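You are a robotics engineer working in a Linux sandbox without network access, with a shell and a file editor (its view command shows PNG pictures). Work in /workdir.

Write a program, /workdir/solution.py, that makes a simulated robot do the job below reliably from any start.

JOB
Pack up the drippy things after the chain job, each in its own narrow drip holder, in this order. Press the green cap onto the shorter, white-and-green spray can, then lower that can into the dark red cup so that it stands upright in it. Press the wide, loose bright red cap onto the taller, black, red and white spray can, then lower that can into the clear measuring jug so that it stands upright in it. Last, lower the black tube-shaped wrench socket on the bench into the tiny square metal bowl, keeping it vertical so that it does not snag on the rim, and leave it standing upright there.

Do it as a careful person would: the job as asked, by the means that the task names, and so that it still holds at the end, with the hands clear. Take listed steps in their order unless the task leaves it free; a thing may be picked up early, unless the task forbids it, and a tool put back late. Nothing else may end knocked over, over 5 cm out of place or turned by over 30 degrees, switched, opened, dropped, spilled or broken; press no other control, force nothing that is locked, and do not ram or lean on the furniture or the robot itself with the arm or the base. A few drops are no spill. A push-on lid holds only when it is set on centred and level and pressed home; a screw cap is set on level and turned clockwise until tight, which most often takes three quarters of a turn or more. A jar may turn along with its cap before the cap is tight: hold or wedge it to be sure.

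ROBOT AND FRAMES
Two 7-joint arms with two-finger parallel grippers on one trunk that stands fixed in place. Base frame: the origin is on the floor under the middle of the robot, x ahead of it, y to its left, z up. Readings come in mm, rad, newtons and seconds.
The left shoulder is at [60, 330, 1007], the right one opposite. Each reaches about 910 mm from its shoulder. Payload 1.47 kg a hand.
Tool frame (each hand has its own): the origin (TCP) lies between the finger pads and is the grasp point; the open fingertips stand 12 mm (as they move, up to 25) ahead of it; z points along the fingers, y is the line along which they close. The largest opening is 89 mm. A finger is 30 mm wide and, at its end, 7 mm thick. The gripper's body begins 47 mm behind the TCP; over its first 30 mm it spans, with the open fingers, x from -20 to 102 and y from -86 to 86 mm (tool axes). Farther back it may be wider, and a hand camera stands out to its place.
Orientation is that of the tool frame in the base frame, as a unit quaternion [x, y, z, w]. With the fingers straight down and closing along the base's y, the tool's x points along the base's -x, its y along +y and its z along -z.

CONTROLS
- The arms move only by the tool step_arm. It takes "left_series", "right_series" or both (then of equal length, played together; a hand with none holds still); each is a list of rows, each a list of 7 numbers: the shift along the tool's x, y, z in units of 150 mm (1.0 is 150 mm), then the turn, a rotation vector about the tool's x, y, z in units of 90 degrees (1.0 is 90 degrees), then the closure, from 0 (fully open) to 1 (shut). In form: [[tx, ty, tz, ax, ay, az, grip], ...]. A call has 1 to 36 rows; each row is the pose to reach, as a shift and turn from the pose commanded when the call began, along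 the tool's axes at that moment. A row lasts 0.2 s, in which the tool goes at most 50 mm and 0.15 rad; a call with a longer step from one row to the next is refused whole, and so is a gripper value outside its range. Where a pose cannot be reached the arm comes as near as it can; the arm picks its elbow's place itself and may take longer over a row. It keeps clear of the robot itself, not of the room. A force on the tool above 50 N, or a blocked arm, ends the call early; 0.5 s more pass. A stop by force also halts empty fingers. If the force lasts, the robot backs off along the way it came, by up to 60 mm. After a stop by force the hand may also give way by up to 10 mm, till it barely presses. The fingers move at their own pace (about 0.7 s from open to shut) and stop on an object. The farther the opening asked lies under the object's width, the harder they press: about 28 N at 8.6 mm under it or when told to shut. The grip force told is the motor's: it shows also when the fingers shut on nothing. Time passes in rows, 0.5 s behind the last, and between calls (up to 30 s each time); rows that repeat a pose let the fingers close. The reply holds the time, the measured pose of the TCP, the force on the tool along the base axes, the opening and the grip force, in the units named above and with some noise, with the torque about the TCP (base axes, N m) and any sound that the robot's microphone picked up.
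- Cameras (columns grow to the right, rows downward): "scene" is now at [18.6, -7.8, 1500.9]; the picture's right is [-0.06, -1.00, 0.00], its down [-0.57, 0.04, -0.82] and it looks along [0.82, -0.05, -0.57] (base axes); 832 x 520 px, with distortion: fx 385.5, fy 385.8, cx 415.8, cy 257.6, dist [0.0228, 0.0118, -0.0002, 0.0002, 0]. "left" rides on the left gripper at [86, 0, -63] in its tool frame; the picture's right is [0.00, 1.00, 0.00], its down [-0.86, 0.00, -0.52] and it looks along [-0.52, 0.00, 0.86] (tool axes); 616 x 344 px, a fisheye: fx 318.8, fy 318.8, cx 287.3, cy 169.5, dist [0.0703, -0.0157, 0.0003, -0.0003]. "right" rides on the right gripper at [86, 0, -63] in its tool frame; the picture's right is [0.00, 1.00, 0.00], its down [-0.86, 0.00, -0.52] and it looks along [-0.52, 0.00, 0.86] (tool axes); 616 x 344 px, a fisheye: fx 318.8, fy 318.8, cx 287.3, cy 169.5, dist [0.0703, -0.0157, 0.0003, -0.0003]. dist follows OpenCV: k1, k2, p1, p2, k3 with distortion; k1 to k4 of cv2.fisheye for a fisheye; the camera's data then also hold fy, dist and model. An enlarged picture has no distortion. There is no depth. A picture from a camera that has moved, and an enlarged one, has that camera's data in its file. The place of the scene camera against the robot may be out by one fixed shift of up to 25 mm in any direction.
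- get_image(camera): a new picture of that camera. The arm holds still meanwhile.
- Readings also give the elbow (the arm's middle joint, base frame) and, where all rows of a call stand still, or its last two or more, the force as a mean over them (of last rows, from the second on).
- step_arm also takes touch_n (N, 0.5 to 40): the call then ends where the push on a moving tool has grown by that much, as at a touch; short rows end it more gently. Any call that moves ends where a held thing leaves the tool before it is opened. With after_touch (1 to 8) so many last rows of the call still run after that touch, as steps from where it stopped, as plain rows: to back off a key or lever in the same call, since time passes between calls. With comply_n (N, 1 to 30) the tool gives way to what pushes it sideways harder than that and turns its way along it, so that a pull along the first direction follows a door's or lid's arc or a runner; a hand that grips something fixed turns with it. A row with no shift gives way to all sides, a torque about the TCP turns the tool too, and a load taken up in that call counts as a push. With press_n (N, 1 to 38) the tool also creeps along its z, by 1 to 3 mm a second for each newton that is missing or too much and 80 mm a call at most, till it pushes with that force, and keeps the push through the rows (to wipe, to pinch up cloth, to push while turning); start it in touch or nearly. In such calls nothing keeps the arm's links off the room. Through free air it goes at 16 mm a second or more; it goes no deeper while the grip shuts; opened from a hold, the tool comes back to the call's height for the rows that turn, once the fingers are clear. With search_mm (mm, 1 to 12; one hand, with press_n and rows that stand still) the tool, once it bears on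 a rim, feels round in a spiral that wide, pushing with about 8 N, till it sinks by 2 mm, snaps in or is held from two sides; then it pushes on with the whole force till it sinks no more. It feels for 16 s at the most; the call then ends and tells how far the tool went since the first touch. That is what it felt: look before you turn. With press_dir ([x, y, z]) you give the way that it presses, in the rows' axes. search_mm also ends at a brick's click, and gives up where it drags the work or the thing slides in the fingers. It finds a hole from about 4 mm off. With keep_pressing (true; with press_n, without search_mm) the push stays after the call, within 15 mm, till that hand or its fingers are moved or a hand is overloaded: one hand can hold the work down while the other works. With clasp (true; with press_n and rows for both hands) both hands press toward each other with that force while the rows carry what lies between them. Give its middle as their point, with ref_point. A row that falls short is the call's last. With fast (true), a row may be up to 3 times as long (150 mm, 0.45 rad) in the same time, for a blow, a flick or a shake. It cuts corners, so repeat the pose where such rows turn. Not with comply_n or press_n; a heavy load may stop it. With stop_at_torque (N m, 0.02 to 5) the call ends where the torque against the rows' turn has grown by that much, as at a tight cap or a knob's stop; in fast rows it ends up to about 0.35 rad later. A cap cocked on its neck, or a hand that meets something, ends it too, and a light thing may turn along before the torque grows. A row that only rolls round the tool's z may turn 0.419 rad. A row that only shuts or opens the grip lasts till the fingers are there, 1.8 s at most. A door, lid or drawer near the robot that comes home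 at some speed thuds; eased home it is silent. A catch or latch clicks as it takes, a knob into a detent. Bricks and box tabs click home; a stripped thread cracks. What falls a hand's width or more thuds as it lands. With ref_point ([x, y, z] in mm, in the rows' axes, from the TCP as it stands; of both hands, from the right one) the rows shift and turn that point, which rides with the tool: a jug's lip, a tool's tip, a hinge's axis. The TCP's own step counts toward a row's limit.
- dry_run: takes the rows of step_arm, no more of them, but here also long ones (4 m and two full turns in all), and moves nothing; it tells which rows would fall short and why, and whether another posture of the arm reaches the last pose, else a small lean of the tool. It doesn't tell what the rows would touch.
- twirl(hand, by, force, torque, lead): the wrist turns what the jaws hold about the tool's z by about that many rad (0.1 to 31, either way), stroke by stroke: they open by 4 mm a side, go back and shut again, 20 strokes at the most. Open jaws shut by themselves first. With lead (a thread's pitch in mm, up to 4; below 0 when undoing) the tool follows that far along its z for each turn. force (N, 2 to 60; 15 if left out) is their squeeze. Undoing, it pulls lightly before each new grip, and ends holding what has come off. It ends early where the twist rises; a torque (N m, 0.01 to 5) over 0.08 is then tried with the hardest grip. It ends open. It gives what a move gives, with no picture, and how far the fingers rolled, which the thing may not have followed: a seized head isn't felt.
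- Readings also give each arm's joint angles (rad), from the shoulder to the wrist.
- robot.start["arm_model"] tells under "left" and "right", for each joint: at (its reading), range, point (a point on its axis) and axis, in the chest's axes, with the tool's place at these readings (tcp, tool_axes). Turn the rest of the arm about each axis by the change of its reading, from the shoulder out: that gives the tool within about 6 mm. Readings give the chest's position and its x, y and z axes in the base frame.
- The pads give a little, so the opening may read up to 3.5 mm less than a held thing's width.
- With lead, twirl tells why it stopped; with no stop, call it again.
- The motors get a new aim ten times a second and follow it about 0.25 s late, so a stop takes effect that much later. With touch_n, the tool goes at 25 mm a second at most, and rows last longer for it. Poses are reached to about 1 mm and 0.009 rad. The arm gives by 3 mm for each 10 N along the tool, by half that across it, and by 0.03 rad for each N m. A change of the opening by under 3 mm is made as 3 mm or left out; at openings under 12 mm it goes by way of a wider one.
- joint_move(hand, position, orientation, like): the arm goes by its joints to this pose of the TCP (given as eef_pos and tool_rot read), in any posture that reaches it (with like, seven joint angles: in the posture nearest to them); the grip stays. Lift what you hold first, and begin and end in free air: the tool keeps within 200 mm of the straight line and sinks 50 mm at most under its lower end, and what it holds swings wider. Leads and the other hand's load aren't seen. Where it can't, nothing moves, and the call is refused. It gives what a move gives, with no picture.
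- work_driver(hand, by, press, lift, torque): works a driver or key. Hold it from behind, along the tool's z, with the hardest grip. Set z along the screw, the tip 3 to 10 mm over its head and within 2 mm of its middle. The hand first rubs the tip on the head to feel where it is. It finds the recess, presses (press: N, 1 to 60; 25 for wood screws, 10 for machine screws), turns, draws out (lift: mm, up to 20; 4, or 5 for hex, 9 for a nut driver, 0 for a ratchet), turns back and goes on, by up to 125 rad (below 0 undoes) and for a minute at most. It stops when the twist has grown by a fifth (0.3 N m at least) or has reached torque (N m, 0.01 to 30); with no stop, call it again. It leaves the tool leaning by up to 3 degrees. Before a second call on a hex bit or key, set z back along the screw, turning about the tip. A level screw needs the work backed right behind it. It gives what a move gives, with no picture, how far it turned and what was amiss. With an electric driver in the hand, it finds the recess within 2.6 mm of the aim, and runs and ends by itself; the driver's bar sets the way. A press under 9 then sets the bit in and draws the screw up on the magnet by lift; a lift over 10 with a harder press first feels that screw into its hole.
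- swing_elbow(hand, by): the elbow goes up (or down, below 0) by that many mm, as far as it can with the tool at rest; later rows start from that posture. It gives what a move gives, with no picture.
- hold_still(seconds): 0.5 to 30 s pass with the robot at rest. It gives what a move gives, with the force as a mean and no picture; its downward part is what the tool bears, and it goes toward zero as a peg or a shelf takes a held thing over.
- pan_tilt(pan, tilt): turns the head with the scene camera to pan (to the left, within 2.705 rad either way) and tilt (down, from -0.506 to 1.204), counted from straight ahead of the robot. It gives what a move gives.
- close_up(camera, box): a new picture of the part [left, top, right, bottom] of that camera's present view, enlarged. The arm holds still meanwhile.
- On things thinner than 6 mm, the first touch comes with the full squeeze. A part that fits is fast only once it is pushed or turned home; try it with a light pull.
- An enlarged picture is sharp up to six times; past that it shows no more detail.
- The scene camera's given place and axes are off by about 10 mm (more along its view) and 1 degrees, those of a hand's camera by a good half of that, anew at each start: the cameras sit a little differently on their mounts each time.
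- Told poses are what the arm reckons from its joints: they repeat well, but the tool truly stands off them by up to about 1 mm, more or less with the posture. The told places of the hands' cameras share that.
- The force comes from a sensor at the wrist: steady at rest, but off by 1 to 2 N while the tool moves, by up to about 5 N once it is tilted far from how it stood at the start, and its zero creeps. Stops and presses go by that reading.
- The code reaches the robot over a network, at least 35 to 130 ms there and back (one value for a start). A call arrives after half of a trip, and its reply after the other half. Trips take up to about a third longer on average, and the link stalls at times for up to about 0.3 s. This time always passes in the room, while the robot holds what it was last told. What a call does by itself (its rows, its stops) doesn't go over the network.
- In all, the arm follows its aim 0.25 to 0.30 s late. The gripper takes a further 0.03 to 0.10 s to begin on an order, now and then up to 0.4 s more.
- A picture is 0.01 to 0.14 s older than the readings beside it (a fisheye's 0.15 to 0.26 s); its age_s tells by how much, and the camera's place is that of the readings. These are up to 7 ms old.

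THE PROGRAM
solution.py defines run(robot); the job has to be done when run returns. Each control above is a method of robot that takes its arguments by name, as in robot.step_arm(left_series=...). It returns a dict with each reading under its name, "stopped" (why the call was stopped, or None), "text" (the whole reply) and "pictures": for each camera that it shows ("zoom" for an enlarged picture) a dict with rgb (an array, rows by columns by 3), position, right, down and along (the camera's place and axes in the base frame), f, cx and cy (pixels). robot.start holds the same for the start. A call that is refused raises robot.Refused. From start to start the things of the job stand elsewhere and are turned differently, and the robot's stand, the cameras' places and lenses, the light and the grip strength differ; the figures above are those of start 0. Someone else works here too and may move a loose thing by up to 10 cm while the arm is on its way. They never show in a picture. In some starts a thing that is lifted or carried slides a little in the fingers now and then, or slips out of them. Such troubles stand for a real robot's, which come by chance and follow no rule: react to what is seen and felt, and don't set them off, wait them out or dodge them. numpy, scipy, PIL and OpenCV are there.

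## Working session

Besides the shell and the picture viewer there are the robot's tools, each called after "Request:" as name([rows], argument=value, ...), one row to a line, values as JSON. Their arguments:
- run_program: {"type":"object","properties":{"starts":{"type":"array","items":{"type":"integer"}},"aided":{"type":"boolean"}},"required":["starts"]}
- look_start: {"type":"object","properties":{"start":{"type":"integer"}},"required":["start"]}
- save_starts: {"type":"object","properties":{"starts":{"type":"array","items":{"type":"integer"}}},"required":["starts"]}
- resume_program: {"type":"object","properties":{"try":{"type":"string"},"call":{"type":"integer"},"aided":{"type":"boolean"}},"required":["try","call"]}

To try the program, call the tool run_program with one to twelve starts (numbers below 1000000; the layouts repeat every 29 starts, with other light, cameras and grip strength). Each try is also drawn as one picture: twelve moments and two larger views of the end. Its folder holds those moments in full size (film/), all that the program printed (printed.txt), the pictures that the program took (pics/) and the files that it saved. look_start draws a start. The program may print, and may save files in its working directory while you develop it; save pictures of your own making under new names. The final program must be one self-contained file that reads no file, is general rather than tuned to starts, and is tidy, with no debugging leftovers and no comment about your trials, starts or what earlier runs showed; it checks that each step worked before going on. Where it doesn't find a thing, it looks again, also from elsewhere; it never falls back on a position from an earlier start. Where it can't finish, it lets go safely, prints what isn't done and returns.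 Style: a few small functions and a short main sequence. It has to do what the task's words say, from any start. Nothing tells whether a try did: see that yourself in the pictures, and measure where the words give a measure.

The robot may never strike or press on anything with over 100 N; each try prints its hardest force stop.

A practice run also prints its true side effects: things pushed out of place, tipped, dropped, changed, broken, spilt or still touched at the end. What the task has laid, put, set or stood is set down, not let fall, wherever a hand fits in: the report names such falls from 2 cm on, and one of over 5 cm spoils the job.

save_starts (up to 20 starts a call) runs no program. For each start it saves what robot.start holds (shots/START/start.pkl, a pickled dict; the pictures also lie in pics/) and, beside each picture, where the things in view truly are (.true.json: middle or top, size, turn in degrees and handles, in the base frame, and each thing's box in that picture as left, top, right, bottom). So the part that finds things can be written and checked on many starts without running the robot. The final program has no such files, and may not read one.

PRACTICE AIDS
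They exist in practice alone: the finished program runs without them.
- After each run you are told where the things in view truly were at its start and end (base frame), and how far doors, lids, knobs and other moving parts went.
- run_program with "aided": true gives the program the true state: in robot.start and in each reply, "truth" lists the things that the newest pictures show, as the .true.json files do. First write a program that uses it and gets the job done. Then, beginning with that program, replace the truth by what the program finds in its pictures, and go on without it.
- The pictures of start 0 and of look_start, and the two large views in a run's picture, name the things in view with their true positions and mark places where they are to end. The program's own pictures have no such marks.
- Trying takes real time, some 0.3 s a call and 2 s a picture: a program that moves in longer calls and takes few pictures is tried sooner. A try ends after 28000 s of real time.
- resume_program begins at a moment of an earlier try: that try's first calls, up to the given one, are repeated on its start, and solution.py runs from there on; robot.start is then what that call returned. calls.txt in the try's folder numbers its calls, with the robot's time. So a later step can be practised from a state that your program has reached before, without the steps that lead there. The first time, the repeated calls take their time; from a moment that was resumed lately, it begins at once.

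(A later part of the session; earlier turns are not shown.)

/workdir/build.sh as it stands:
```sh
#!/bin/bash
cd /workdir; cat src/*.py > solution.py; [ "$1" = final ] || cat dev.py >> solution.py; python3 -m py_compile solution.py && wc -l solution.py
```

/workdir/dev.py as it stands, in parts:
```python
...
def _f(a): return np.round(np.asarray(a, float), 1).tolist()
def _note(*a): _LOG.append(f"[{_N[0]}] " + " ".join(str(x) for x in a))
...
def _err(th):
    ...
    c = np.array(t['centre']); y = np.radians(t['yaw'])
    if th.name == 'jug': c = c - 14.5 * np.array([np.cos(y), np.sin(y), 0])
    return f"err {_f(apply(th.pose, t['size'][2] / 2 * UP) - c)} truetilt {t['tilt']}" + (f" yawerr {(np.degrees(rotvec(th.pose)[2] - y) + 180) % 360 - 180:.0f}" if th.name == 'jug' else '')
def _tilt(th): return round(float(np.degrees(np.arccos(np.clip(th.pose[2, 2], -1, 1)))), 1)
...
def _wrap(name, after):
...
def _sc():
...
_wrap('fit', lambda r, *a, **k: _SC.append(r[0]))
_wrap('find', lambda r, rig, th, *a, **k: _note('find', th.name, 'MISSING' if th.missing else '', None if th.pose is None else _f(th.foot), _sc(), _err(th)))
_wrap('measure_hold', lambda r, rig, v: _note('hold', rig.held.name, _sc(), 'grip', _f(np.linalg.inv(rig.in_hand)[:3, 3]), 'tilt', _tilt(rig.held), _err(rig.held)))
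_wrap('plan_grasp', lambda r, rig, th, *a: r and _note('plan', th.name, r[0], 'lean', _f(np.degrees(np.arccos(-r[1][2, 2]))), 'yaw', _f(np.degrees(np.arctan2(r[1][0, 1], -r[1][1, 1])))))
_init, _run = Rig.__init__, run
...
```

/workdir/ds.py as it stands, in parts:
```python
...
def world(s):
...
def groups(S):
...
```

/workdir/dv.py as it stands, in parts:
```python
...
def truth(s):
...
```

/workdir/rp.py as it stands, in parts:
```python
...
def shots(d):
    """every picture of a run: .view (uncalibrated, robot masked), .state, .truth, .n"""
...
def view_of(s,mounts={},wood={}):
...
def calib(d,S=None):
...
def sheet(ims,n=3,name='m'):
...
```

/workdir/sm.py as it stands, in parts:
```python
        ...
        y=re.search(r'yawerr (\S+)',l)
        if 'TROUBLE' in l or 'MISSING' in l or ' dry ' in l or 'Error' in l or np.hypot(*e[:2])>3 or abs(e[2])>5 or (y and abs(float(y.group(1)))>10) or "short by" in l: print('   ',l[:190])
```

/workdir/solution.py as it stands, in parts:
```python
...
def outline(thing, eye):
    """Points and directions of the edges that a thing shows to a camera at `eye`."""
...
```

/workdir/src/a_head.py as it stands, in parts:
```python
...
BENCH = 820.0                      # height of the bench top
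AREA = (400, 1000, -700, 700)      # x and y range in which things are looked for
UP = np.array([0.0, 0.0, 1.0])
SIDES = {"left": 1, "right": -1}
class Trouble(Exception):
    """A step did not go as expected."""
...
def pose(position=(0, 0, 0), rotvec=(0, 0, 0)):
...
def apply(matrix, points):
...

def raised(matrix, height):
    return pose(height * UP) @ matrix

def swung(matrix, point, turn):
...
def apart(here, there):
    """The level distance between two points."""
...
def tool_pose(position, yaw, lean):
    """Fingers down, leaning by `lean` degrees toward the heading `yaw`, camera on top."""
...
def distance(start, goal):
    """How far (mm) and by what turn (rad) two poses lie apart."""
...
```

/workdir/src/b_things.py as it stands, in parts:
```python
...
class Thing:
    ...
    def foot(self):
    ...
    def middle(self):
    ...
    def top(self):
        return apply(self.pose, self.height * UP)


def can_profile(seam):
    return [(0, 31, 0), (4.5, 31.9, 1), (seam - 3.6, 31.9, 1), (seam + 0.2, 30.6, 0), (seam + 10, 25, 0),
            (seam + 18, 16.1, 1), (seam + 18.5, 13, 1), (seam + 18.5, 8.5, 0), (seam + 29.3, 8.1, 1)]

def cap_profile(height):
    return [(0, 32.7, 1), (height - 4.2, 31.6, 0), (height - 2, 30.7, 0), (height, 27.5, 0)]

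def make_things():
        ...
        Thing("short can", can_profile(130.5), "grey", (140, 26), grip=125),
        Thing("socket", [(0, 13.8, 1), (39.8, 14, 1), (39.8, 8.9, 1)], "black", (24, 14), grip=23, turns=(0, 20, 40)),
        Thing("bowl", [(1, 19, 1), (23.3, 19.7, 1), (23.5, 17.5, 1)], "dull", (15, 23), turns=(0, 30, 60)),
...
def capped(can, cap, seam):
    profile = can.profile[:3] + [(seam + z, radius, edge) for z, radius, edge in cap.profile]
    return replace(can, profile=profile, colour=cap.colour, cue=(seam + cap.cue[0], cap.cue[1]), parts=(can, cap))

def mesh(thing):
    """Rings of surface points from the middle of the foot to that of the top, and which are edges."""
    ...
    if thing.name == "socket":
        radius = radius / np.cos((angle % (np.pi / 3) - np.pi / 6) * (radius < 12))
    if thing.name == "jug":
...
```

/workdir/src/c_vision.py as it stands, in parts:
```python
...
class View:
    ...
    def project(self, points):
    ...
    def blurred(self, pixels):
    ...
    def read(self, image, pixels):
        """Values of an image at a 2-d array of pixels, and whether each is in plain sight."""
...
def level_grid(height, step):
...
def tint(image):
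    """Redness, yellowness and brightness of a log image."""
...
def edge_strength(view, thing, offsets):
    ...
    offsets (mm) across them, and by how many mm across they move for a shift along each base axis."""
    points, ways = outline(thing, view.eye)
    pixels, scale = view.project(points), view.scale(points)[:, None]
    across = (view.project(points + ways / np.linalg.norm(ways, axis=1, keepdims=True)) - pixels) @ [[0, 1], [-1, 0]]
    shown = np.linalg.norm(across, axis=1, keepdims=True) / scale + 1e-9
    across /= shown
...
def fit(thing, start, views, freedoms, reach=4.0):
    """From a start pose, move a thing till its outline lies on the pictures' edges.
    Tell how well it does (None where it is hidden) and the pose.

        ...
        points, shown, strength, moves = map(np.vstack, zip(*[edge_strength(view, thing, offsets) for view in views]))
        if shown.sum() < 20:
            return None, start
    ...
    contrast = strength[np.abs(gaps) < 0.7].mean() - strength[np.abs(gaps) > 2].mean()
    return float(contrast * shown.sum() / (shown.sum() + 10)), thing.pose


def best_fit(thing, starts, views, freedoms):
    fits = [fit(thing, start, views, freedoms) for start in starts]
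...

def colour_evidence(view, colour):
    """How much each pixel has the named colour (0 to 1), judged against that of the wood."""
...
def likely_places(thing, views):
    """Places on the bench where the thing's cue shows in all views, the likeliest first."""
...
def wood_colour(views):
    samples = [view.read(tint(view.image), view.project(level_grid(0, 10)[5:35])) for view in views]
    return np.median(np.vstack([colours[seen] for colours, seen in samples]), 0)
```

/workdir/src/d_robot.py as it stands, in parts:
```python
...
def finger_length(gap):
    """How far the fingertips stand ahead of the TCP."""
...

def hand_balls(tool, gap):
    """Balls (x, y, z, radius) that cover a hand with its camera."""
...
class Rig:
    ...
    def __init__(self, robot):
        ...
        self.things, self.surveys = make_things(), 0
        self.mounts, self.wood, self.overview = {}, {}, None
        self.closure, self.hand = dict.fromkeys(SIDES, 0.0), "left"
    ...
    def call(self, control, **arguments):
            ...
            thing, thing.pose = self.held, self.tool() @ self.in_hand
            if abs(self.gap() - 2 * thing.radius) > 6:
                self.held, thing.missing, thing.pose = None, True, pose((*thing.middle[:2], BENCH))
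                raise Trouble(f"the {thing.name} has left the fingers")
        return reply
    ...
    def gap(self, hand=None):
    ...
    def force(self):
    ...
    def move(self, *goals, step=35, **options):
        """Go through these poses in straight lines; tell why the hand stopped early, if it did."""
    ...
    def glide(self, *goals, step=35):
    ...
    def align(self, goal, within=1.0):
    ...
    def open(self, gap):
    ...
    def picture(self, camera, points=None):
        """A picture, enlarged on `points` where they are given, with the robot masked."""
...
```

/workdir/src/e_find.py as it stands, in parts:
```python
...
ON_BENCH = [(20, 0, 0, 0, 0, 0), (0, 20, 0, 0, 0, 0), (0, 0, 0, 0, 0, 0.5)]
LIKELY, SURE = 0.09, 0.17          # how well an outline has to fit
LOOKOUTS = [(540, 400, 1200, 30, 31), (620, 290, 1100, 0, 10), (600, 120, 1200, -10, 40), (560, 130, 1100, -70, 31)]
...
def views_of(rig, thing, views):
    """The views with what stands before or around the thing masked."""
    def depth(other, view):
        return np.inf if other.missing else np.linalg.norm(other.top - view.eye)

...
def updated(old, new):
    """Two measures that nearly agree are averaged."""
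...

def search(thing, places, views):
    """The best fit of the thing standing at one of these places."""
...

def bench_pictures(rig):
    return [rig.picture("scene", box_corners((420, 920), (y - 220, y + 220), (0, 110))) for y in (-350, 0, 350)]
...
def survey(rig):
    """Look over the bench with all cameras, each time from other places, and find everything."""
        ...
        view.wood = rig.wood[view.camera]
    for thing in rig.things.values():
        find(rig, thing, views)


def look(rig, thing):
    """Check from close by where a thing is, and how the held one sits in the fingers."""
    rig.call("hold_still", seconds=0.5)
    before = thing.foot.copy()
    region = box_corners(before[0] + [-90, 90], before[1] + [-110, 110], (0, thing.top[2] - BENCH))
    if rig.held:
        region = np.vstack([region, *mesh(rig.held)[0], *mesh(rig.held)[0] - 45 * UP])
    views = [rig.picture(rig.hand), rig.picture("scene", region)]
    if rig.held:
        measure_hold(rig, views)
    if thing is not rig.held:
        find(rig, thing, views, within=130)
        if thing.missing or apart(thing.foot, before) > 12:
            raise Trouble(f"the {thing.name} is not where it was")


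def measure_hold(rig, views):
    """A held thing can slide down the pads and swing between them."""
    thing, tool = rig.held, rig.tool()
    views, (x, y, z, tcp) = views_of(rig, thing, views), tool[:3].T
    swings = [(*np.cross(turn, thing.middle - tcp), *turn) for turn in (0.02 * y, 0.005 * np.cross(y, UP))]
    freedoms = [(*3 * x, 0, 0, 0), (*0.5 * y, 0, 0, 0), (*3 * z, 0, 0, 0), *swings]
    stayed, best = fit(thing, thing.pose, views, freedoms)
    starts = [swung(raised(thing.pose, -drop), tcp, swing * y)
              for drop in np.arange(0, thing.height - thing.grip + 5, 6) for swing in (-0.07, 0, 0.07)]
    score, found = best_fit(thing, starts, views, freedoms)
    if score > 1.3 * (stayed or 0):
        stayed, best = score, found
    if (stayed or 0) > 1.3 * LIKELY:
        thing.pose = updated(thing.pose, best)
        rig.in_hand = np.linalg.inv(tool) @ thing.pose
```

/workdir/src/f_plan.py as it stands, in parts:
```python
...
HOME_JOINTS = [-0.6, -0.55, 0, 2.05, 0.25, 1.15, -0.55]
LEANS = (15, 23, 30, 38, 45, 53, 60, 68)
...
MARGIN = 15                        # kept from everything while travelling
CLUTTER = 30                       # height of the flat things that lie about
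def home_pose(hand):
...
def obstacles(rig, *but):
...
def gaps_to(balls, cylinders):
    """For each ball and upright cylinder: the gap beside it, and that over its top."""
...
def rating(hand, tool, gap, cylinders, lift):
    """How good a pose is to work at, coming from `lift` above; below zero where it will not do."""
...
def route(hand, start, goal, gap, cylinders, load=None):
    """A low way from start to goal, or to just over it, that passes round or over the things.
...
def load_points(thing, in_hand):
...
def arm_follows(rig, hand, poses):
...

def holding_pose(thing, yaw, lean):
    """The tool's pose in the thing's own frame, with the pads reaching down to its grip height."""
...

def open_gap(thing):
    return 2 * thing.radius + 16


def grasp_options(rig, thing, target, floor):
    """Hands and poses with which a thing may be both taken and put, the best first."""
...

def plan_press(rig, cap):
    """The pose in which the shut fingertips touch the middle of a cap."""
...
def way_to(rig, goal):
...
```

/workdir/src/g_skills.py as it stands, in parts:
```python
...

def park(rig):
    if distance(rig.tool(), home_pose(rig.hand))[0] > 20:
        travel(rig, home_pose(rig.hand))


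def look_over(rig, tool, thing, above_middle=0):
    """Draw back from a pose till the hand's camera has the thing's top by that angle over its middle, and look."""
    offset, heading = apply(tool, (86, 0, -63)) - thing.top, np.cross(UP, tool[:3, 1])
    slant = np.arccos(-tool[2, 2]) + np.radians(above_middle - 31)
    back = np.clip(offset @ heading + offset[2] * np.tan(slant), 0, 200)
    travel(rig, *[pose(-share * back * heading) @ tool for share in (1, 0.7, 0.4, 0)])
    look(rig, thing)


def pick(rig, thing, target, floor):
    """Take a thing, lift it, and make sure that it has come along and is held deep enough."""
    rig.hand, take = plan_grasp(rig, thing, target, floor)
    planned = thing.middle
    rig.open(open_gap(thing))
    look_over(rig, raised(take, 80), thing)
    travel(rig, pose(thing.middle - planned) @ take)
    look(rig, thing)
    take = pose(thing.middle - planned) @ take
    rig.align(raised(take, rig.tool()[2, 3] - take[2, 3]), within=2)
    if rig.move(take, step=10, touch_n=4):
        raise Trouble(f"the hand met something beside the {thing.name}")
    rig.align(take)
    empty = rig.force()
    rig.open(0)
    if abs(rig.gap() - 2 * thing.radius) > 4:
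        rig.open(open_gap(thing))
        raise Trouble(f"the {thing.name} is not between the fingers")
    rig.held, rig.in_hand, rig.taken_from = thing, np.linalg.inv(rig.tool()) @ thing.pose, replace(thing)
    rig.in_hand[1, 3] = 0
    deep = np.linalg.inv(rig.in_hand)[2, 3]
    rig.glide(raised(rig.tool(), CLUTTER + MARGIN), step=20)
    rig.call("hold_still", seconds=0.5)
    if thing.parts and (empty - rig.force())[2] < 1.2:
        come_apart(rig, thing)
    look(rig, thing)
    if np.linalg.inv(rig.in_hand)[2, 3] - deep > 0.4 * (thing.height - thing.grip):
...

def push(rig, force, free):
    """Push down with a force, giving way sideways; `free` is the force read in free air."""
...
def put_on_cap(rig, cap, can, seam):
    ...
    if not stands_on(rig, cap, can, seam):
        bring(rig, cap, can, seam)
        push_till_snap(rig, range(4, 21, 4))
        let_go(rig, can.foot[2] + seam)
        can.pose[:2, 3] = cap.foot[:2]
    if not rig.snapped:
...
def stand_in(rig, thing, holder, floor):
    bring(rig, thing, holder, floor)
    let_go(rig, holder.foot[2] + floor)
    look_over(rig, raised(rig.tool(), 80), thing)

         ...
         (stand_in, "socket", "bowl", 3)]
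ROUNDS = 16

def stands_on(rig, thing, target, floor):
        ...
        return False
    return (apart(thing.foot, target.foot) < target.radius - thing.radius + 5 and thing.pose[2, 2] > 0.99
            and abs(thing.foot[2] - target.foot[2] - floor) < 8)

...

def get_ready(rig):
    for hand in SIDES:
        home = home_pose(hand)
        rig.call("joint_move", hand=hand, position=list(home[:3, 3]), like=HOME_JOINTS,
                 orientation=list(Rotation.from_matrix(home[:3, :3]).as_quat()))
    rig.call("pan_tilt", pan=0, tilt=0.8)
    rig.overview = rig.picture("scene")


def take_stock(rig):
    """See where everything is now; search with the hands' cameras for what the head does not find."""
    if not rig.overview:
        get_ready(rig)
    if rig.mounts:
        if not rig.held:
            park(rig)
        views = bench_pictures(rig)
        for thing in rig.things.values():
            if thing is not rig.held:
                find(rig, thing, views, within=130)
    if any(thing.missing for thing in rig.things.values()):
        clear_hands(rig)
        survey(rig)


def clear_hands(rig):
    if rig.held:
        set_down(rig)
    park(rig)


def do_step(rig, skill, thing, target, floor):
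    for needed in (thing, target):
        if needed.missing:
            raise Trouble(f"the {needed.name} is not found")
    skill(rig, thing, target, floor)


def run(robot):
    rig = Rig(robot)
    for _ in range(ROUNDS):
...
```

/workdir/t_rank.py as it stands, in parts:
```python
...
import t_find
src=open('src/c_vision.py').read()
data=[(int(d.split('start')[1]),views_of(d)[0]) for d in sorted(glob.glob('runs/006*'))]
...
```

```bash
cd /workdir && rm -rf src_v2 && cp -r src src_v2 && python3 - <<'E'
def sub(path, pairs):
    s=open(path).read()
    for a,b in pairs:
        assert s.count(a)==1,(path,a,s.count(a))
        s=s.replace(a,b)
    open(path,'w').write(s)
def between(path,a,b,new):
    s=open(path).read(); i=s.index(a); j=s.index(b,i) if b else len(s)
    open(path,'w').write(s[:i]+new+s[j:])

sub('src/a_head.py',[('''def raised(matrix''','''def headed(position, yaw):
    return pose(position, np.radians(yaw) * UP)


def raised(matrix''')])

sub('src/b_things.py',[('''        return apply(self.pose, self.height * UP)
''','''        return apply(self.pose, self.height * UP)

    @property
    def upright(self):
        return self.pose[2, 2] > 0.95
'''),
("    return [(0, 32.7, 1), (height - 4.2","    return [(0, 31, 1), (0, 32.7, 1), (height - 4.2"),
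("[(seam + z, radius, edge) for z, radius, edge in cap.profile]","[(seam + z, radius, edge) for z, radius, edge in cap.profile[1:]]"),
("[(0, 13.8, 1), (39.8, 14, 1)","[(0, 7, 1), (0, 13.8, 1), (39.8, 14, 1)"),
("* (radius < 12))","* (radius < 12) * (z > 0))"),
('''def mesh(thing):''','''def lying(thing):
    """The pose of a thing that lies on its side over the origin, with its top toward x."""
    return pose(thing.radius * UP, (0, np.pi / 2, 0)) @ pose(-thing.height / 2 * UP)


def mesh(thing):''')])

sub('src/c_vision.py',[("if shown.sum() < 20:","if shown.sum() < 30:"),
("return float(contrast * shown.sum() / (shown.sum() + 10)), thing.pose","return float(contrast - 0.8 / np.sqrt(shown.sum())), thing.pose"),
("Tell how well it does (None where it is hidden) and the pose.","Tell how much better than by chance it does (None where it is hidden), and the pose."),
('''    return np.median(np.vstack([colours[seen] for colours, seen in samples]), 0)
''','''    return np.median(np.vstack([colours[seen] for colours, seen in samples]), 0)


def bare_room(views):
    """On a level grid of 5 mm: how far each place lies from anything that is not bare wood."""
    sightings = 0
    for view in views:
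        colour, seen = view.read(tint(view.blurred(1.5)) - view.wood, view.project(level_grid(0, 5)))
        sightings += seen & (np.abs(colour) < (0.09, 0.11, 0.9)).all(2)
    return 5 * ndimage.distance_transform_edt(ndimage.median_filter(sightings, 3) > 1)
''')])

sub('src/e_find.py',[("LIKELY, SURE = 0.09, 0.17          # how well an outline has to fit",
"""TIPPED = [(0, 0, 3, 0, 0, 0), (0, 0, 0, 0.02, 0, 0), (0, 0, 0, 0, 0.02, 0)]
ABSENT, LIKELY, SURE = 0.02, 0.08, 0.12        # how well an outline fits"""),
('''        return np.inf if other.missing else np.linalg.norm(other.top - view.eye)''','''        return np.inf if other.missing else np.linalg.norm(other.top - view.eye)'''),
('''    for thing in rig.things.values():
        find(rig, thing, views)
''','''    for thing in rig.things.values():
        find(rig, thing, views)
    rig.room = bare_room(views)
''')])
between('src/e_find.py','def search(','def bench_pictures','''def places_near(thing, views, within):
    return [place for place in likely_places(thing, views) if thing.pose is None or apart(place, thing.foot) < within]


def search_standing(thing, views, within):
    starts = [headed(place, turn) for place in places_near(thing, views, within)[:8] for turn in thing.turns[:3]]
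    score, found = best_fit(thing, starts, views, ON_BENCH)
    if score > ABSENT and thing.turns[3:]:
        return best_fit(thing, [headed(found[:3, 3], turn) for turn in thing.turns], views, ON_BENCH)
    return score, found


def search_fallen(thing, views, within):
    """The best fit of the thing lying on its side or, for a cap, upside down."""
    places = places_near(replace(thing, cue=(thing.radius, thing.cue[1])), views, within)[:4]
    on_side = lying(thing) @ pose((thing.height / 2 + 6 - thing.cue[0]) * UP)
    starts = [headed(place, turn) @ on_side for place in places for turn in range(0, 360, 8)]
    if thing.name.endswith("cap"):
        starts += [pose(place + thing.height * UP, (np.pi, 0, 0)) for place in places]
    return best_fit(thing, starts, views, ON_BENCH + TIPPED)


def find(rig, thing, views, within=np.inf):
    """Put the thing where these views show it, at most `within` from where it was, or mark it missing."""
    views, last = views_of(rig, thing, views), thing.pose
    score, best = (0, None) if last is None else fit(thing, last, views, ON_BENCH + TIPPED * (not thing.upright))
    if score is None and not thing.missing:
        return
    if thing.missing or score < SURE:
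        bar = 0 if thing.missing else max(1.3 * score, LIKELY)
        searches = [search_standing] + [search_fallen] * (last is not None and thing.grip > 0)
        match, found = max([search(thing, views, within) for search in searches], key=lambda result: result[0])
        if match > max(bar, score or 0):
            score, best = match, found
    if (score or 0) > LIKELY:
        thing.pose, thing.missing = updated(last, best), False
    elif not thing.missing:
        thing.missing = score < ABSENT


''')
between('src/e_find.py','def look(',None,'''def look(rig, thing):
    """Check from close by where a thing is, and how the held one sits in the fingers."""
    rig.call("hold_still", seconds=0.5)
    before = thing.top
    points = np.vstack([ring for shown in (thing, rig.held or thing) for ring in mesh(shown)[0]])
    views = [rig.picture(rig.hand), rig.picture("scene", np.vstack([points + (50, 70, 0), points - (50, 70, 30)]))]
    if rig.held:
        measure_hold(rig, views)
    if thing is not rig.held:
        find(rig, thing, views, within=130)
        if thing.missing or np.linalg.norm(thing.top - before) > 12:
            raise Trouble(f"the {thing.name} is not where it was")


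def measure_hold(rig, views):
    """A held thing can slide down the pads and swing between them."""
    thing, tool = rig.held, rig.tool()
    views, (x, y, z, tcp) = views_of(rig, thing, views), tool[:3].T
    axis = thing.pose[:3, 2]
    turns = [(*np.cross(turn, thing.middle - tcp), *turn) for turn in (0.02 * y, 0.005 * np.cross(y, axis))]
    freedoms = [(*3 * x, 0, 0, 0), (*0.5 * y, 0, 0, 0), (*3 * z, 0, 0, 0), (0, 0, 0, *0.1 * axis), *turns]
    stayed, best = fit(thing, thing.pose, views, freedoms)
    slips = list(itertools.product(np.arange(0, thing.height - thing.grip + 5, 6), (-0.07, 0, 0.07)))
    if not thing.upright:
        slips += [(0, swing) for swing in np.arange(-1.6, 1.6, 0.1)]
    score, found = best_fit(thing, [swung(raised(thing.pose, -drop), tcp, swing * y) for drop, swing in slips],
                            views, freedoms)
    if score > 0.03 + 1.3 * (stayed or 0):
        stayed, best = score, found
    if (stayed or 0) > LIKELY:
        thing.pose = updated(thing.pose, best)
        rig.in_hand = np.linalg.inv(tool) @ thing.pose


''')

sub('src/d_robot.py',[("self.mounts, self.wood, self.overview = {}, {}, None","self.mounts, self.wood, self.overview, self.room = {}, {}, None, None"),
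('''            if abs(self.gap() - 2 * thing.radius) > 6:
                self.held, thing.missing, thing.pose = None, True, pose((*thing.middle[:2], BENCH))
''','''            if abs(self.gap() - 2 * thing.radius) > 6 or self.state[f"{self.hand}_grasp_force"] < 6:
                self.held, thing.missing, thing.pose = None, True, pose((*thing.middle[:2], BENCH))
                self.open(open_gap(thing))
'''),
('''def hand_balls(tool, gap):''','''def open_gap(thing):
    return 2 * thing.radius + 16


def hand_balls(tool, gap):''')])

between('src/f_plan.py','def holding_pose','def plan_press','''def holding_pose(thing, point, yaw, lean):
    """The tool's pose for taking a thing with the pads reaching down to `point`."""
    spare = finger_length(2 * thing.radius) - 20
    height = 20 * np.cos(np.radians(lean)) + 15 * np.sin(np.radians(abs(lean)))
    return tool_pose(point + height * UP, yaw, lean) @ pose((0, 0, -spare))


def holds(thing):
    """Groups of tool poses that take a thing as it rests. Over a lying one the hand leans away from its middle."""
    x, y, z = thing.pose[:3, 2]
    if abs(z) > 0.7:
        point = thing.middle + (thing.grip - thing.height / 2) * UP
        return [[holding_pose(thing, point, yaw, lean) for yaw in range(0, 360, 10)] for lean in LEANS]
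    heading, below = np.degrees(np.arctan2(y, x)), min(thing.radius - 4, 24) * UP
    length = max(height for height, radius, _ in thing.profile if radius > thing.radius - 2.5)
    spots = np.linspace(min(22, 0.28 * length), length - min(22, 0.28 * length), 5)
    grips = [(spot, 0) for spot in spots]
    grips += [grip for lean in LEANS[:5] for grip in ((spots[0], lean), (spots[-1], -lean))]
    return [[holding_pose(thing, apply(thing.pose, spot * UP) - below, heading + turn, sign * lean)
             for turn, sign in ((0, 1), (180, -1))] for spot, lean in grips]


def seating_pose(in_hand, seat):
    """The tool's pose that brings the held thing to `seat`, with the fingers pointing along the seat's x."""
    grasp = np.linalg.inv(in_hand)
    return seat @ pose(rotvec=-np.arctan2(grasp[1, 2], grasp[0, 2]) * UP) @ grasp


def seats_on(target, floor):
    return [headed(target.foot + floor * UP, yaw) for yaw in range(-130, 131, 10)]


def free_seats(rig, thing, near):
    """Poses on the bare bench, those closest to `near` first: a list of standing ones and one of lying ones."""
    places = sorted(level_grid(0, 50)[2:7].reshape(-1, 3), key=lambda place: apart(place, near))
    cylinders, spine = obstacles(rig, thing), np.outer(np.linspace(0, thing.height, 5), UP)

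    def is_free(seat):
        balls = np.c_[apply(seat, spine), np.full(len(spine), thing.radius + MARGIN)]
        room = ndimage.map_coordinates(rig.room, (balls[:, :2] - AREA[::2]).T / 5, order=0)
        return all(room > balls[:, 3]) and gaps_to(balls, cylinders)[0].min() > MARGIN

    standing = [headed(place, yaw) for place in places for yaw in range(-120, 121, 20)]
    crosswise = [headed(place, yaw) @ lying(thing) for place in places for yaw in (-120, -90, -60, 60, 90, 120)]
    return [list(filter(is_free, seats)) for seats in (standing, crosswise)]


def best_of(options, count):
    return sorted([option for option in options if option[0] > -np.inf], key=lambda option: -option[0])[:count]


def rated_seats(rig, hand, thing, in_hand, seats, target):
    """The best (rating, seat) for putting a thing down, in or on the target if there is one."""
    cylinders, options = obstacles(rig, thing, target), []
    for rank, seat in enumerate(seats):
        lift = MARGIN + (target.top[2] - seat[2, 3] if target else CLUTTER)
        options.append((rating(hand, seating_pose(in_hand, seat), open_gap(thing), cylinders, lift) - rank / 50, seat))
    return best_of(options, 20)


def grasp_options(rig, thing, seats, target):
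    """Hands and poses with which a thing may be both taken and put, the best first."""
    cylinders, options = obstacles(rig, thing), []
    for hand, group in itertools.product(SIDES, holds(thing)):
        for rated, take in best_of([(rating(hand, take, open_gap(thing), cylinders, 70), take) for take in group], 3):
            in_hand = np.linalg.inv(take) @ thing.pose
            options += [(rated + more, hand, take, in_hand, seating_pose(in_hand, seat))
                        for more, seat in rated_seats(rig, hand, thing, in_hand, seats, target)[:3]]
    return best_of(options, 60)


def plan_grasp(rig, thing, seats, target=None):
    """The hand and its pose for taking a thing so that it can then be put on one of the seats, if there is a way."""
    for _, hand, take, in_hand, put in grasp_options(rig, thing, seats, target):
        there = route(hand, rig.tool(hand), take, open_gap(thing), obstacles(rig))
        onward = route(hand, take, put, 2 * thing.radius, obstacles(rig, thing), load_points(thing, in_hand))
        if there and onward and arm_follows(rig, hand, [*there, take, *onward, put]):
            return hand, take
    return None


def plan_seat(rig, seats, target=None):
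    """The seat on which the held thing can best be put, if there is a way."""
    for _, seat in rated_seats(rig, rig.hand, rig.held, rig.in_hand, seats, target):
        put = seating_pose(rig.in_hand, seat)
        way = way_to(rig, put)
        if way and arm_follows(rig, rig.hand, [*way, put]):
            return seat
    return None


''')

between('src/g_skills.py','def park(','def push(','''def park(rig):
    """Go home; where no straight way leads there, rise and go by the joints."""
    try:
        if distance(rig.tool(), home_pose(rig.hand))[0] > 20:
            travel(rig, home_pose(rig.hand))
    except Trouble:
        rig.move(raised(rig.tool(), BENCH + 350 - rig.tool()[2, 3]))
        swing_home(rig, rig.hand)


def swing_home(rig, hand):
    home = home_pose(hand)
    rig.call("joint_move", hand=hand, position=list(home[:3, 3]), like=HOME_JOINTS,
             orientation=list(Rotation.from_matrix(home[:3, :3]).as_quat()))


def look_over(rig, tool, thing, above_middle=0):
    """Draw back from a pose till the hand's camera has the thing by that angle over its middle, and look.
    Where the arm cannot, it goes aside instead."""
    offset = apply(tool, (86, 0, -63)) - (thing.top if thing.upright else thing.middle)
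    heading = np.cross(UP, tool[:3, 1])
    slant = np.arctan2(tool[:3, 2] @ heading, -tool[2, 2]) + np.radians(above_middle - 31)
    back = np.clip(offset @ heading + offset[2] * np.tan(slant), 0, 200) * heading
    travel(rig, *[pose(aside * tool[:3, 1] - share * back) @ tool
                  for share, aside in ((1, 0), (0.7, 0), (0.4, 70), (0.4, -70), (0, 80), (0, -80), (0, 0))])
    look(rig, thing)


def grasp(rig, thing, take):
    """Close the fingers on a thing, with the planned pose corrected by two looks."""
    planned = thing.middle
    rig.open(open_gap(thing))
    look_over(rig, raised(take, 80), thing)
    travel(rig, pose(thing.middle - planned) @ take)
    look(rig, thing)
    take = pose(thing.middle - planned) @ take
    rig.align(raised(take, rig.tool()[2, 3] - take[2, 3]), within=2)
    if rig.move(take, step=10, touch_n=4):
        raise Trouble(f"the hand met something beside the {thing.name}")
    rig.align(take)
    rig.open(0)
    if abs(rig.gap() - 2 * thing.radius) > 4:
        rig.open(open_gap(thing))
        raise Trouble(f"the {thing.name} is not between the fingers")
    rig.held, rig.in_hand, rig.taken_from = thing, np.linalg.inv(rig.tool()) @ thing.pose, replace(thing)


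def pick(rig, thing, hand, take):
    """Take a thing, lift it, and make sure that it has come along and is held deep enough."""
    rig.hand = hand
    grasp(rig, thing, take)
    take, empty, deep = rig.tool(), rig.force(), np.linalg.inv(rig.in_hand)
    rig.in_hand[1, 3] -= (rig.in_hand @ np.r_[deep[2, 3] * UP, 1])[1]
    rig.glide(raised(take, CLUTTER + MARGIN), step=20)
    look(rig, thing)
    weightless = thing.parts and (empty - rig.force())[2] < 1.2
    if weightless or distance(deep, np.linalg.inv(rig.in_hand))[0] > 0.4 * (thing.height - thing.grip):
        rig.move(take, step=5, touch_n=4)
        let_go(rig, rig.taken_from.pose)
        if weightless and distance(rig.tool(), take)[0] < 10:
            uncap(rig, thing)
        raise Trouble(f"the {thing.name} has not come along")


def uncap(rig, thing):
    """The hand has lifted the cap without its can, and has put it back."""
    can, cap = thing.parts
    can.pose, cap.pose = thing.pose, thing.pose @ pose((thing.height - cap.height) * UP)
    rig.things.update({can.name: can, cap.name: cap})
    rig.snapped = False


def lower(rig, seat, slack=8):
    """Go straight down till the held thing touches its seat; tell its pose there."""
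    start, put = rig.tool(), seating_pose(rig.in_hand, seat)
    rig.snapped = False
    touched = rig.move(raised(put, slack), step=10, touch_n=4) or rig.move(raised(put, -slack - 4), step=2.5, touch_n=3)
    if not touched or rig.tool()[2, 3] - put[2, 3] > slack + 1:
        rig.glide(start, step=15)
        raise Trouble(f"the {rig.held.name} has not come down on its seat")
    return put @ rig.in_hand


def let_go(rig, resting):
    """Open the fingers; the thing stays below them, as high and turned as in the resting pose."""
    thing, rig.held = rig.held, None
    thing.pose = pose((thing.pose - resting)[:3, 3] * (1, 1, 0)) @ resting
    rig.open(open_gap(thing))


def set_down(rig, near):
    """Put the held thing on a free place, upright if the arm can do that."""
    for seats in free_seats(rig, rig.held, near):
        seat = plan_seat(rig, seats)
        if seat is not None:
            travel(rig, seating_pose(rig.in_hand, seat))
            look(rig, rig.held)
            rig.align(raised(seating_pose(rig.in_hand, seat), CLUTTER), within=2)
            return let_go(rig, lower(rig, seat, CLUTTER))
    raise Trouble(f"no free place for the {rig.held.name}")


def relocate(rig, thing, near):
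    """Stand a fallen or awkwardly placed thing on a free place, or else lay it so that the next try can."""
    for seats in free_seats(rig, thing, near):
        plan = plan_grasp(rig, thing, seats)
        if plan:
            pick(rig, thing, *plan)
            return set_down(rig, near)
    raise Trouble(f"no way to take the {thing.name}")


def bring(rig, thing, target, floor):
    """Carry a thing upright over the target and lower it till its foot rests `floor` over the target's."""
    if rig.held is not thing:
        plan = plan_grasp(rig, thing, seats_on(target, floor), target)
        if not plan:
            relocate(rig, thing, target.foot)
            raise Trouble(f"the {thing.name} had to be moved first")
        pick(rig, thing, *plan)
    seat, planned, depth = plan_seat(rig, seats_on(target, floor), target), target.foot.copy(), target.height - floor
    if seat is None:
        set_down(rig, target.foot)
        raise Trouble(f"the {thing.name} has to be taken anew")

    def put(height):
        return seating_pose(rig.in_hand, pose(target.foot - planned + height * UP) @ seat)

    look_over(rig, put(depth + MARGIN), target, 14)
    travel(rig, put(0))
    look(rig, target)
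    rig.align(put(depth + 8))
    return lower(rig, pose(target.foot - planned) @ seat)


''')
sub('src/g_skills.py',[('''        bring(rig, cap, can, seam)
        push_till_snap(rig, range(4, 21, 4))
        let_go(rig, can.foot[2] + seam)
''','''        seated = bring(rig, cap, can, seam)
        push_till_snap(rig, range(4, 21, 4))
        let_go(rig, seated)
'''),
('''    bring(rig, thing, holder, floor)
    let_go(rig, holder.foot[2] + floor)
''','''    let_go(rig, bring(rig, thing, holder, floor))
'''),
("ROUNDS = 16","ROUNDS = 20"),
("and thing.pose[2, 2] > 0.99\n","and thing.upright\n")])
between('src/g_skills.py','def get_ready','def run(','''def get_ready(rig):
    for hand in SIDES:
        swing_home(rig, hand)
    rig.call("pan_tilt", pan=0, tilt=0.8)
    rig.overview = rig.picture("scene")


def any_missing(rig):
    return any(thing.missing for thing in rig.things.values())


def take_stock(rig):
    """See where everything is now; search with the hands' cameras too for what is missing."""
    if not rig.overview:
        get_ready(rig)
    if not rig.held or not rig.taken_from.upright:
        clear_hands(rig)
    if rig.held or not any_missing(rig):
        views = bench_pictures(rig)
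        for thing in rig.things.values():
            if thing is not rig.held:
                find(rig, thing, views, within=130)
    if any_missing(rig):
        clear_hands(rig)
        survey(rig)


def clear_hands(rig):
    if rig.held:
        set_down(rig, rig.held.foot)
    park(rig)


def do_step(rig, skill, thing, target, floor):
    for needed in (target, thing):
        if needed.missing:
            raise Trouble(f"the {needed.name} is not found")
        if needed is not rig.held and not needed.upright:
            clear_hands(rig)
            return relocate(rig, needed, target.foot)
    skill(rig, thing, target, floor)


''')
E
./build.sh; grep -n "open_gap" src/f_plan.py | head -3
cat > t11.py <<'E'
from ds import *
import rp
ims=[]
for d,name,first in (('011_start7','tall can',189),('011_start8','short can',107),('015_start10','tall can',186)):
    S=shots(d); M,W=calib(d,S); k=0
    for kind,g in groups(S):
        if g[0].n<first or k>=3: continue
        k+=1
        T=world(g[-1]); V=[view_of(s,M,W) for s in g]
        T0=make_things(); cap,seam={'tall can':('red cap',147.5),'short can':('green cap',130)}[name]
        th=T[name]=capped(T0[name],T0[cap],seam); T.pop(cap,None); t=g[-1].truth[name]; th.pose=pose((t['centre'][0]-60,t['centre'][1]-40,BENCH))
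        class R: things=T
        t0=time.time(); vs=views_of(R,th,V); a=search_standing(th,vs,1e9); b=search_fallen(th,vs,1e9); th.pose=b[1]
        print(d,kind,round(a[0],2),round(b[0],2),apply(th.pose,t['size'][2]/2*UP)-t['centre'],th.pose[:3,2],t['yaw'],round(time.time()-t0,1))
        if k==2:
            room=bare_room(V); im=cv2.applyColorMap(np.uint8(np.clip(room*3,0,255)),cv2.COLORMAP_JET); im[room==0]=0
            flat=V[0].read(V[0].data['rgb'][...,::-1].copy(),V[0].project(level_grid(0,2.5)))[0]*0
            for v in V[:3]:
                f,seen=v.read(v.data['rgb'][...,::-1].copy(),v.project(level_grid(0,2.5))); flat[seen]=f[seen]
            ims+=[flat[::-1,::-1],cv2.resize(im,None,fx=2,fy=2,interpolation=0)[::-1,::-1]]
sheet(ims,2)
E
python3 t11.py
```

```text
1202 solution.py
136:        options.append((rating(hand, seating_pose(in_hand, seat), open_gap(thing), cylinders, lift) - rank / 50, seat))
144:        for rated, take in best_of([(rating(hand, take, open_gap(thing), cylinders, 70), take) for take in group], 3):
154:        there = route(hand, rig.tool(hand), take, open_gap(thing), obstacles(rig))
011_start7 scene 0 0.11 [-156.71 -466.72   -0.36] [-0. -1. -0.] -168.0 4.0
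011_start7 survey 0.01 0.23 [-0.11  0.07 -0.56] [-0.21  0.98 -0.  ] -168.0 9.7
011_start7 scene 0 0.11 [-156.65 -467.89   -0.36] [ 0. -1. -0.] -168.0 4.1
011_start8 scene 0.0 0.07 [41.47 -6.01  0.76] [ 0.99 -0.14 -0.01] -99.0 6.2
011_start8 survey 0 0.24 [-0.26  0.63  0.14] [ 0.99 -0.15  0.  ] -99.0 10.1
011_start8 scene 0.0 0.07 [42.19 -6.07  0.72] [ 0.99 -0.14 -0.01] -99.0 5.4
015_start10 scene 0.01 0.13 [-22.73   7.95  -1.16] [ 0.33  0.94 -0.  ] 162.0 2.6
015_start10 survey 0 0.03 [-26.24   7.1    1.47] [0.32 0.95 0.  ] 162.0 9.3
015_start10 scene 0.01 0.14 [-22.94   8.04  -1.01] [ 0.33  0.94 -0.01] 162.0 3.5
```

View /workdir/my/m.png

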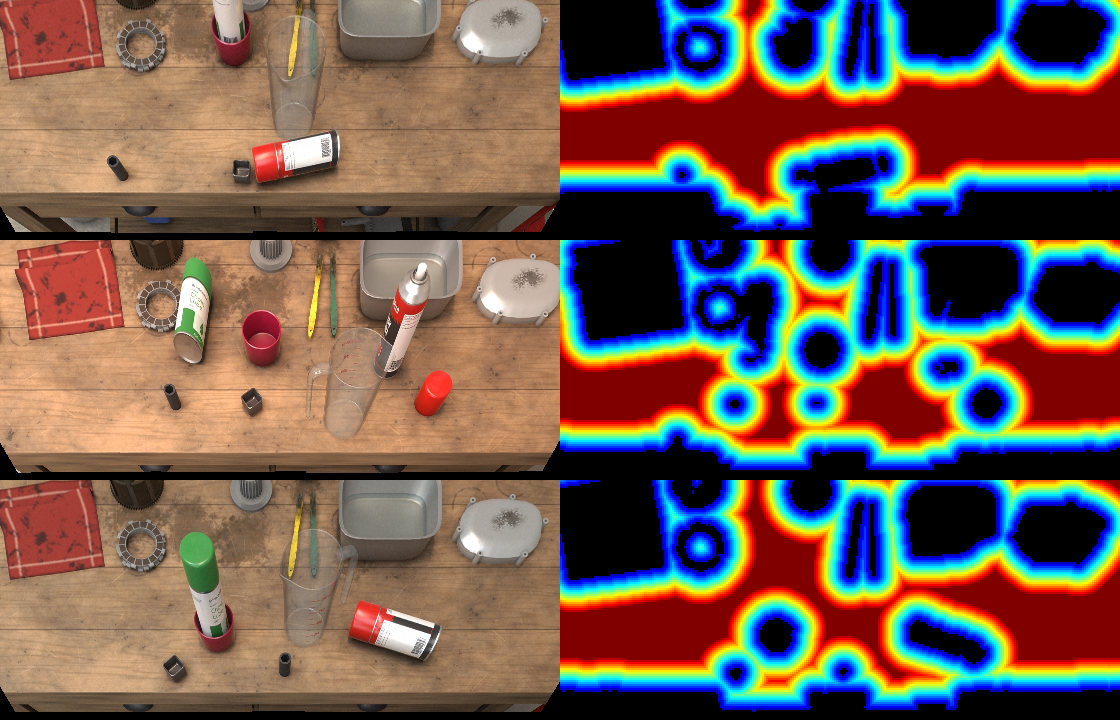

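```bash
cd /workdir && cat > ed.py <<'E'
def sub(path, pairs):
    s=open(path).read()
    for a,b in pairs:
        assert s.count(a)==1,(path,a,s.count(a))
        s=s.replace(a,b)
    open(path,'w').write(s)
def between(path,a,b,new):
    s=open(path).read(); i=s.index(a); j=s.index(b,i) if b else len(s)
    open(path,'w').write(s[:i]+new+s[j:])
E
python3 - <<'E'
from ed import *
between('src/c_vision.py','def best_fit','def colour_evidence','''def best_fits(thing, starts, views, freedoms):
    """The (score, pose) that each start leads to, the best first."""
    fits = [fit(thing, start, views, freedoms) for start in starts]
    return sorted([found for found in fits if found[0]], key=lambda found: -found[0]) + [(0, None)]


''')
between('src/c_vision.py','def bare_room',None,'''def bare_room(views, front):
    """On a level grid of 5 mm: how far each place lies from all that is not bare wood behind x = `front`."""
    grid, sightings = level_grid(0, 5), 0
    for view in views:
        colour, seen = view.read(tint(view.blurred(1.5)) - view.wood, view.project(grid))
        sightings += seen & (np.abs(colour) < (0.09, 0.11, 0.9)).all(2)
    return 5 * ndimage.distance_transform_edt((ndimage.median_filter(sightings, 3) > 1) & (grid[..., 0] > front))


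''')
between('src/e_find.py','def search_standing','def find(','''def search_standing(thing, views, within):
    starts = [headed(place, turn) for place in places_near(thing, views, within)[:8] for turn in thing.turns[:3]]
    score, found = best_fits(thing, starts, views, ON_BENCH)[0]
    if score > ABSENT and thing.turns[3:]:
        return best_fits(thing, [headed(found[:3, 3], turn) for turn in thing.turns], views, ON_BENCH)[0]
    return score, found


def search_fallen(thing, views, within):
    """The best fit of the thing lying on its side or, for a cap, upside down."""
    places = places_near(replace(thing, cue=(thing.radius, thing.cue[1])), views, within)[:4]
    on_side = lying(thing) @ pose((thing.height / 2 - 0.9 * thing.cue[0]) * UP)
    starts = [headed(place, turn) @ on_side for place in places for turn in range(0, 360, 8)]
    starts = [found @ pose(along * UP) for _, found in best_fits(thing, starts, views, ON_BENCH)[:-1][:8]
              for along in range(-35, 36, 7)]
    if thing.name.endswith("cap"):
        starts += [pose(place + thing.height * UP, (np.pi, 0, 0)) for place in places]
    return best_fits(thing, starts, views, ON_BENCH + TIPPED)[0]


''')
sub('src/e_find.py',[('''    score, found = best_fit(thing, [swung(raised(thing.pose, -drop), tcp, swing * y) for drop, swing in slips],
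                            views, freedoms)
''','''    starts = [swung(raised(thing.pose, -drop), tcp, swing * y) for drop, swing in slips]
    score, found = best_fits(thing, starts, views, freedoms)[0]
'''),
('''    rig.room = bare_room(views)
''','''        if not thing.missing and thing.upright:
            rig.front = min(rig.front, thing.foot[0] - thing.radius)
    rig.room = bare_room(views, rig.front)
''')])
sub('src/d_robot.py',[("self.mounts, self.wood, self.overview, self.room = {}, {}, None, None","self.mounts, self.wood, self.overview = {}, {}, None\n        self.room, self.front = None, np.inf")])
E
sed -i 's/bare_room(V)/bare_room(V,500)/' t11.py; python3 t11.py
```

```text
011_start7 scene -0.02 0.13 [-157.03 -516.39   -0.01] [-0.   -1.    0.01] -168.0 4.5
011_start7 survey 0.01 0.22 [-0.1   0.07 -0.57] [-0.21  0.98 -0.  ] -168.0 14.1
011_start7 scene -0.02 0.13 [-156.87 -516.28   -0.19] [ 0. -1. -0.] -168.0 5.3
011_start8 scene 0.0 0.27 [-1.08  0.36  0.54] [ 0.99 -0.15  0.01] -99.0 7.9
011_start8 survey -0.01 0.25 [-0.25  0.62  0.13] [ 0.99 -0.15  0.  ] -99.0 16.4
011_start8 scene 0.0 0.26 [-1.12  0.37  0.57] [ 0.99 -0.15  0.01] -99.0 6.9
015_start10 scene 0.01 0.14 [-9.71  3.95 -0.69] [ 0.3   0.95 -0.01] 162.0 4.7
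015_start10 survey -0.01 0.23 [ 0.56  0.63 -0.08] [ 0.3   0.96 -0.01] 162.0 17.1
015_start10 scene 0.01 0.13 [-9.82  3.99 -0.67] [ 0.3   0.95 -0.01] 162.0 5.5
```

```bash
cd /workdir && python3 - <<'E'
from ed import *
sub('src/e_find.py',[("[search_fallen] * (last is not None and thing.grip > 0)","[search_fallen] * (last is not None and thing.grip > 0 and within == np.inf)")])
s=open('dev.py').read()
s=s.replace("""    if th.name == 'jug': c = c""","""    if t['tilt'] > 45: return f"err {_f(apply(th.pose, t['size'][2] / 2 * UP) - c)} truetilt {t['tilt']} axis {_f(th.pose[:3, 2])}"
    if th.name == 'jug': c = c""")
s=s.replace("""_wrap('plan_grasp', lambda r, rig, th, *a: r and _note('plan', th.name, r[0], 'lean', _f(np.degrees(np.arccos(-r[1][2, 2]))), 'yaw', _f(np.degrees(np.arctan2(r[1][0, 1], -r[1][1, 1])))))""",
"""def _ly(t): return 'lean', _f(np.degrees(np.arctan2(t[:3, 2] @ np.cross(UP, t[:3, 1]), -t[2, 2]))), 'yaw', _f(np.degrees(np.arctan2(t[0, 1], -t[1, 1])))
_wrap('plan_grasp', lambda r, rig, th, *a: _note('plan', th.name, _f(r[1][:3, 3]), r[0], *_ly(r[1])) if r else _note('NOPLAN', th.name, len(a[0])))
_wrap('plan_seat', lambda r, rig, seats, *a: _note('seat', rig.held.name, _f(r[:3, 3]), 'up', _f(r[2, 2]), *_ly(seating_pose(rig.in_hand, r))) if r is not None else _note('NOSEAT', len(seats)))""")
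s=s.replace("None if th.pose is None else _f(th.foot), _sc()","None if th.pose is None else (_f(th.foot), _tilt(th)), _sc()")
open('dev.py','w').write(s)
open('pre.py','w').write('''
_mk = make_things
def make_things():
    T = _mk()
    for can, cap, seam in (("short can", "green cap", 130), ("tall can", "red cap", 147.5))[:CAPPED]:
        T[can] = capped(T[can], T.pop(cap), seam); T[can].pose = pose((300, 0, BENCH))
    return T
''')
s=open('sm.py').read()
s=s.replace("if 'TROUBLE' in l or","if 'NOPLAN' in l or 'NOSEAT' in l or 'HARNESS' in l or 'TROUBLE' in l or")
open('sm.py','w').write(s)
E
./build.sh; (echo "CAPPED=1"; cat pre.py) >> solution.py
```

```text
1211 solution.py
```

Request:
resume_program(try="011_start8", call=106, aided=true)

```text
start 8: the program crashed; ended at 251 s after 50 calls; force stops 0; side effects: lubricant can is still touched; picture: runs/017_start8/film.png
truly, at the start (base frame, mm): chain lube can middle [674.0, 208.0, 901.0], turned -46.0 degrees; dark red parts cup middle [722.0, 41.0, 843.0], turned 109.0 degrees; spray can middle [682.0, -266.0, 909.0], turned 176.0 degrees; measuring jug middle [547.0, -146.0, 892.0], turned 99.0 degrees; extra-large impact socket middle [587.0, 258.0, 840.0], turned 118.0 degrees; float bowl middle [582.0, 66.0, 832.0], turned 126.0 degrees
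truly, at the end (base frame, mm): chain lube can middle [770.0, 205.0, 898.0], turned -99.0 degrees; dark red parts cup middle [722.0, 41.0, 843.0], turned 109.0 degrees; spray can middle [682.0, -266.0, 909.0], turned 176.0 degrees; measuring jug middle [547.0, -146.0, 892.0], turned 99.0 degrees; extra-large impact socket middle [587.0, 258.0, 840.0], turned 118.0 degrees; float bowl middle [582.0, 66.0, 832.0], turned 126.0 degrees; lid middle [841.0, 194.0, 897.0], turned 82.0 degrees; friction disc middle [828.0, 291.0, 828.0], turned 26.0 degrees; friction disc middle [828.0, 293.0, 825.0], turned 13.0 degrees; friction disc middle [828.0, 295.0, 822.0], turned 0.0 degrees; left workbench drawer middle [771.0, 368.0, 678.0], slid to 0.0 (shut 0.0, open 545.0); clutch basket middle [988.0, 305.0, 840.0], turned 0.0 degrees; clutch hub middle [968.0, 20.0, 837.0], turned 0.0 degrees; yellow wire brush middle [843.0, -89.0, 830.0], turned -8.0 degrees; red rag middle [878.0, 520.0, 823.0], its own corners [[782.0, 386.0, 821.0], [1000.0, 420.0, 821.0], [971.0, 654.0, 821.0], [748.0, 623.0, 821.0]], 99% lying open; clutch bolt middle [1089.0, 175.0, 828.0], turned -12.0 degrees
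truly, parts that move: left workbench drawer slides from 0 (shut) to 545 (open) mm: 0 at the start, 0 to 0 on the way, 0 at the end
solution.py:317: RuntimeWarning: Mean of empty slice.
  strips, seen = view.read(view.blurred(0.4 * scale.mean()), pixels[:, None] + offsets[:, None] * across[:, None])
  ret = ret.dtype.type(ret / rcount)
Traceback (most recent call last):
  File "solution.py", line 1206, in run
    try: _run(spy)
         ~~~~^^^^^
  File "solution.py", line 1140, in run
    do_step(rig, *open_steps(rig)[0])
    ~~~~~~~^^^^^^^^^^^^^^^^^^^^^^^^^^
  File "solution.py", line 1129, in do_step
    return relocate(rig, needed, target.foot)
  File "solution.py", line 994, in relocate
    pick(rig, thing, *plan)
    ~~~~^^^^^^^^^^^^^^^^^^^
  File "solution.py", line 941, in pick
    look(rig, thing)
    ~~~~^^^^^^^^^^^^
  File "solution.py", line 662, in look
    measure_hold(rig, views)
    ~~~~~~~~~~~~^^^^^^^^^^^^
  File "solution.py", line 1188, in w
    r = g(*a, **k); after(r, *a, **k); return r
  File "solution.py", line 681, in measure_hold
    score, found = best_fits(thing, starts, views, freedoms)[0]
                   ~~~~~~~~~^^^^^^^^^^^^^^^^^^^^^^^^^^^^^^^^
  File "solution.py", line 353, in best_fits
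    fits = [fit(thing, start, views, freedoms) for start in starts]
            ~~~^^^^^^^^^^^^^^^^^^^^^^^^^^^^^^^
  File "solution.py", line 1188, in w
    r = g(*a, **k); after(r, *a, **k); return r
  File "solution.py", line 334, in fit
    points, shown, strength, moves = map(np.vstack, zip(*[edge_strength(view, thing, offsets) for view in views]))
                                                          ~~~~~~~~~~~~~^^^^^^^^^^^^^^^^^^^^^^
  File "solution.py", line 317, in edge_strength
    strips, seen = view.read(view.blurred(0.4 * scale.mean()), pixels[:, None] + offsets[:, None] * across[:, None])
                             ~~~~~~~~~~~~^^^^^^^^^^^^^^^^^^^^
  File "solution.py", line 234, in blurred
    pixels = max(0.7, round(pixels * 4) / 4)
                      ~~~~~^^^^^^^^^^^^
ValueError: cannot convert float NaN to integer
```

```bash
cd /workdir && python3 - <<'E'
from ed import *
sub('src/c_vision.py',[('''    points, ways = outline(thing, view.eye)
''','''    points, ways = outline(thing, view.eye)
    if not len(points):
        return [np.empty((0, width), np.float32) for width in (3, 1, len(offsets), 3)]
''')])
E
grep -v "find \(cup\|jug\|bowl\|socket\|red\|tall\)" runs/017_start8/log.txt | head -12 | cut -c1-220; ./build.sh; (echo "CAPPED=1"; cat pre.py) >> solution.py
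```

```text
[33] find short can  ([689.4, 217.4, 852.6], 89.8) [-0.04, 0.24, 0.24, 0.24] err [-0.5, 0.3, -0.1] truetilt 90 axis [1.0, -0.1, 0.0]
[33] NOPLAN short can 767
[34] plan short can [710.7, 214.2, 854.3] left lean 30.0 yaw -8.6
[40] find short can  ([689.1, 217.4, 852.7], 89.8) [0.23] err [-0.8, 0.2, -0.0] truetilt 90 axis [1.0, -0.2, 0.0]
[44] find short can  ([688.9, 217.3, 852.8], 89.8) [0.23] err [-1.0, 0.0, 0.1] truetilt 90 axis [1.0, -0.2, 0.0]
[50] Traceback (most recent call last):
  File "solution.py", line 1206, in run
    try: _run(spy)
         ~~~~^^^^^
  File "solution.py", line 1140, in run
    do_step(rig, *open_steps(rig)[0])
    ~~~~~~~^^^^^^^^^^^^^^^^^^^^^^^^^^
1213 solution.py
```

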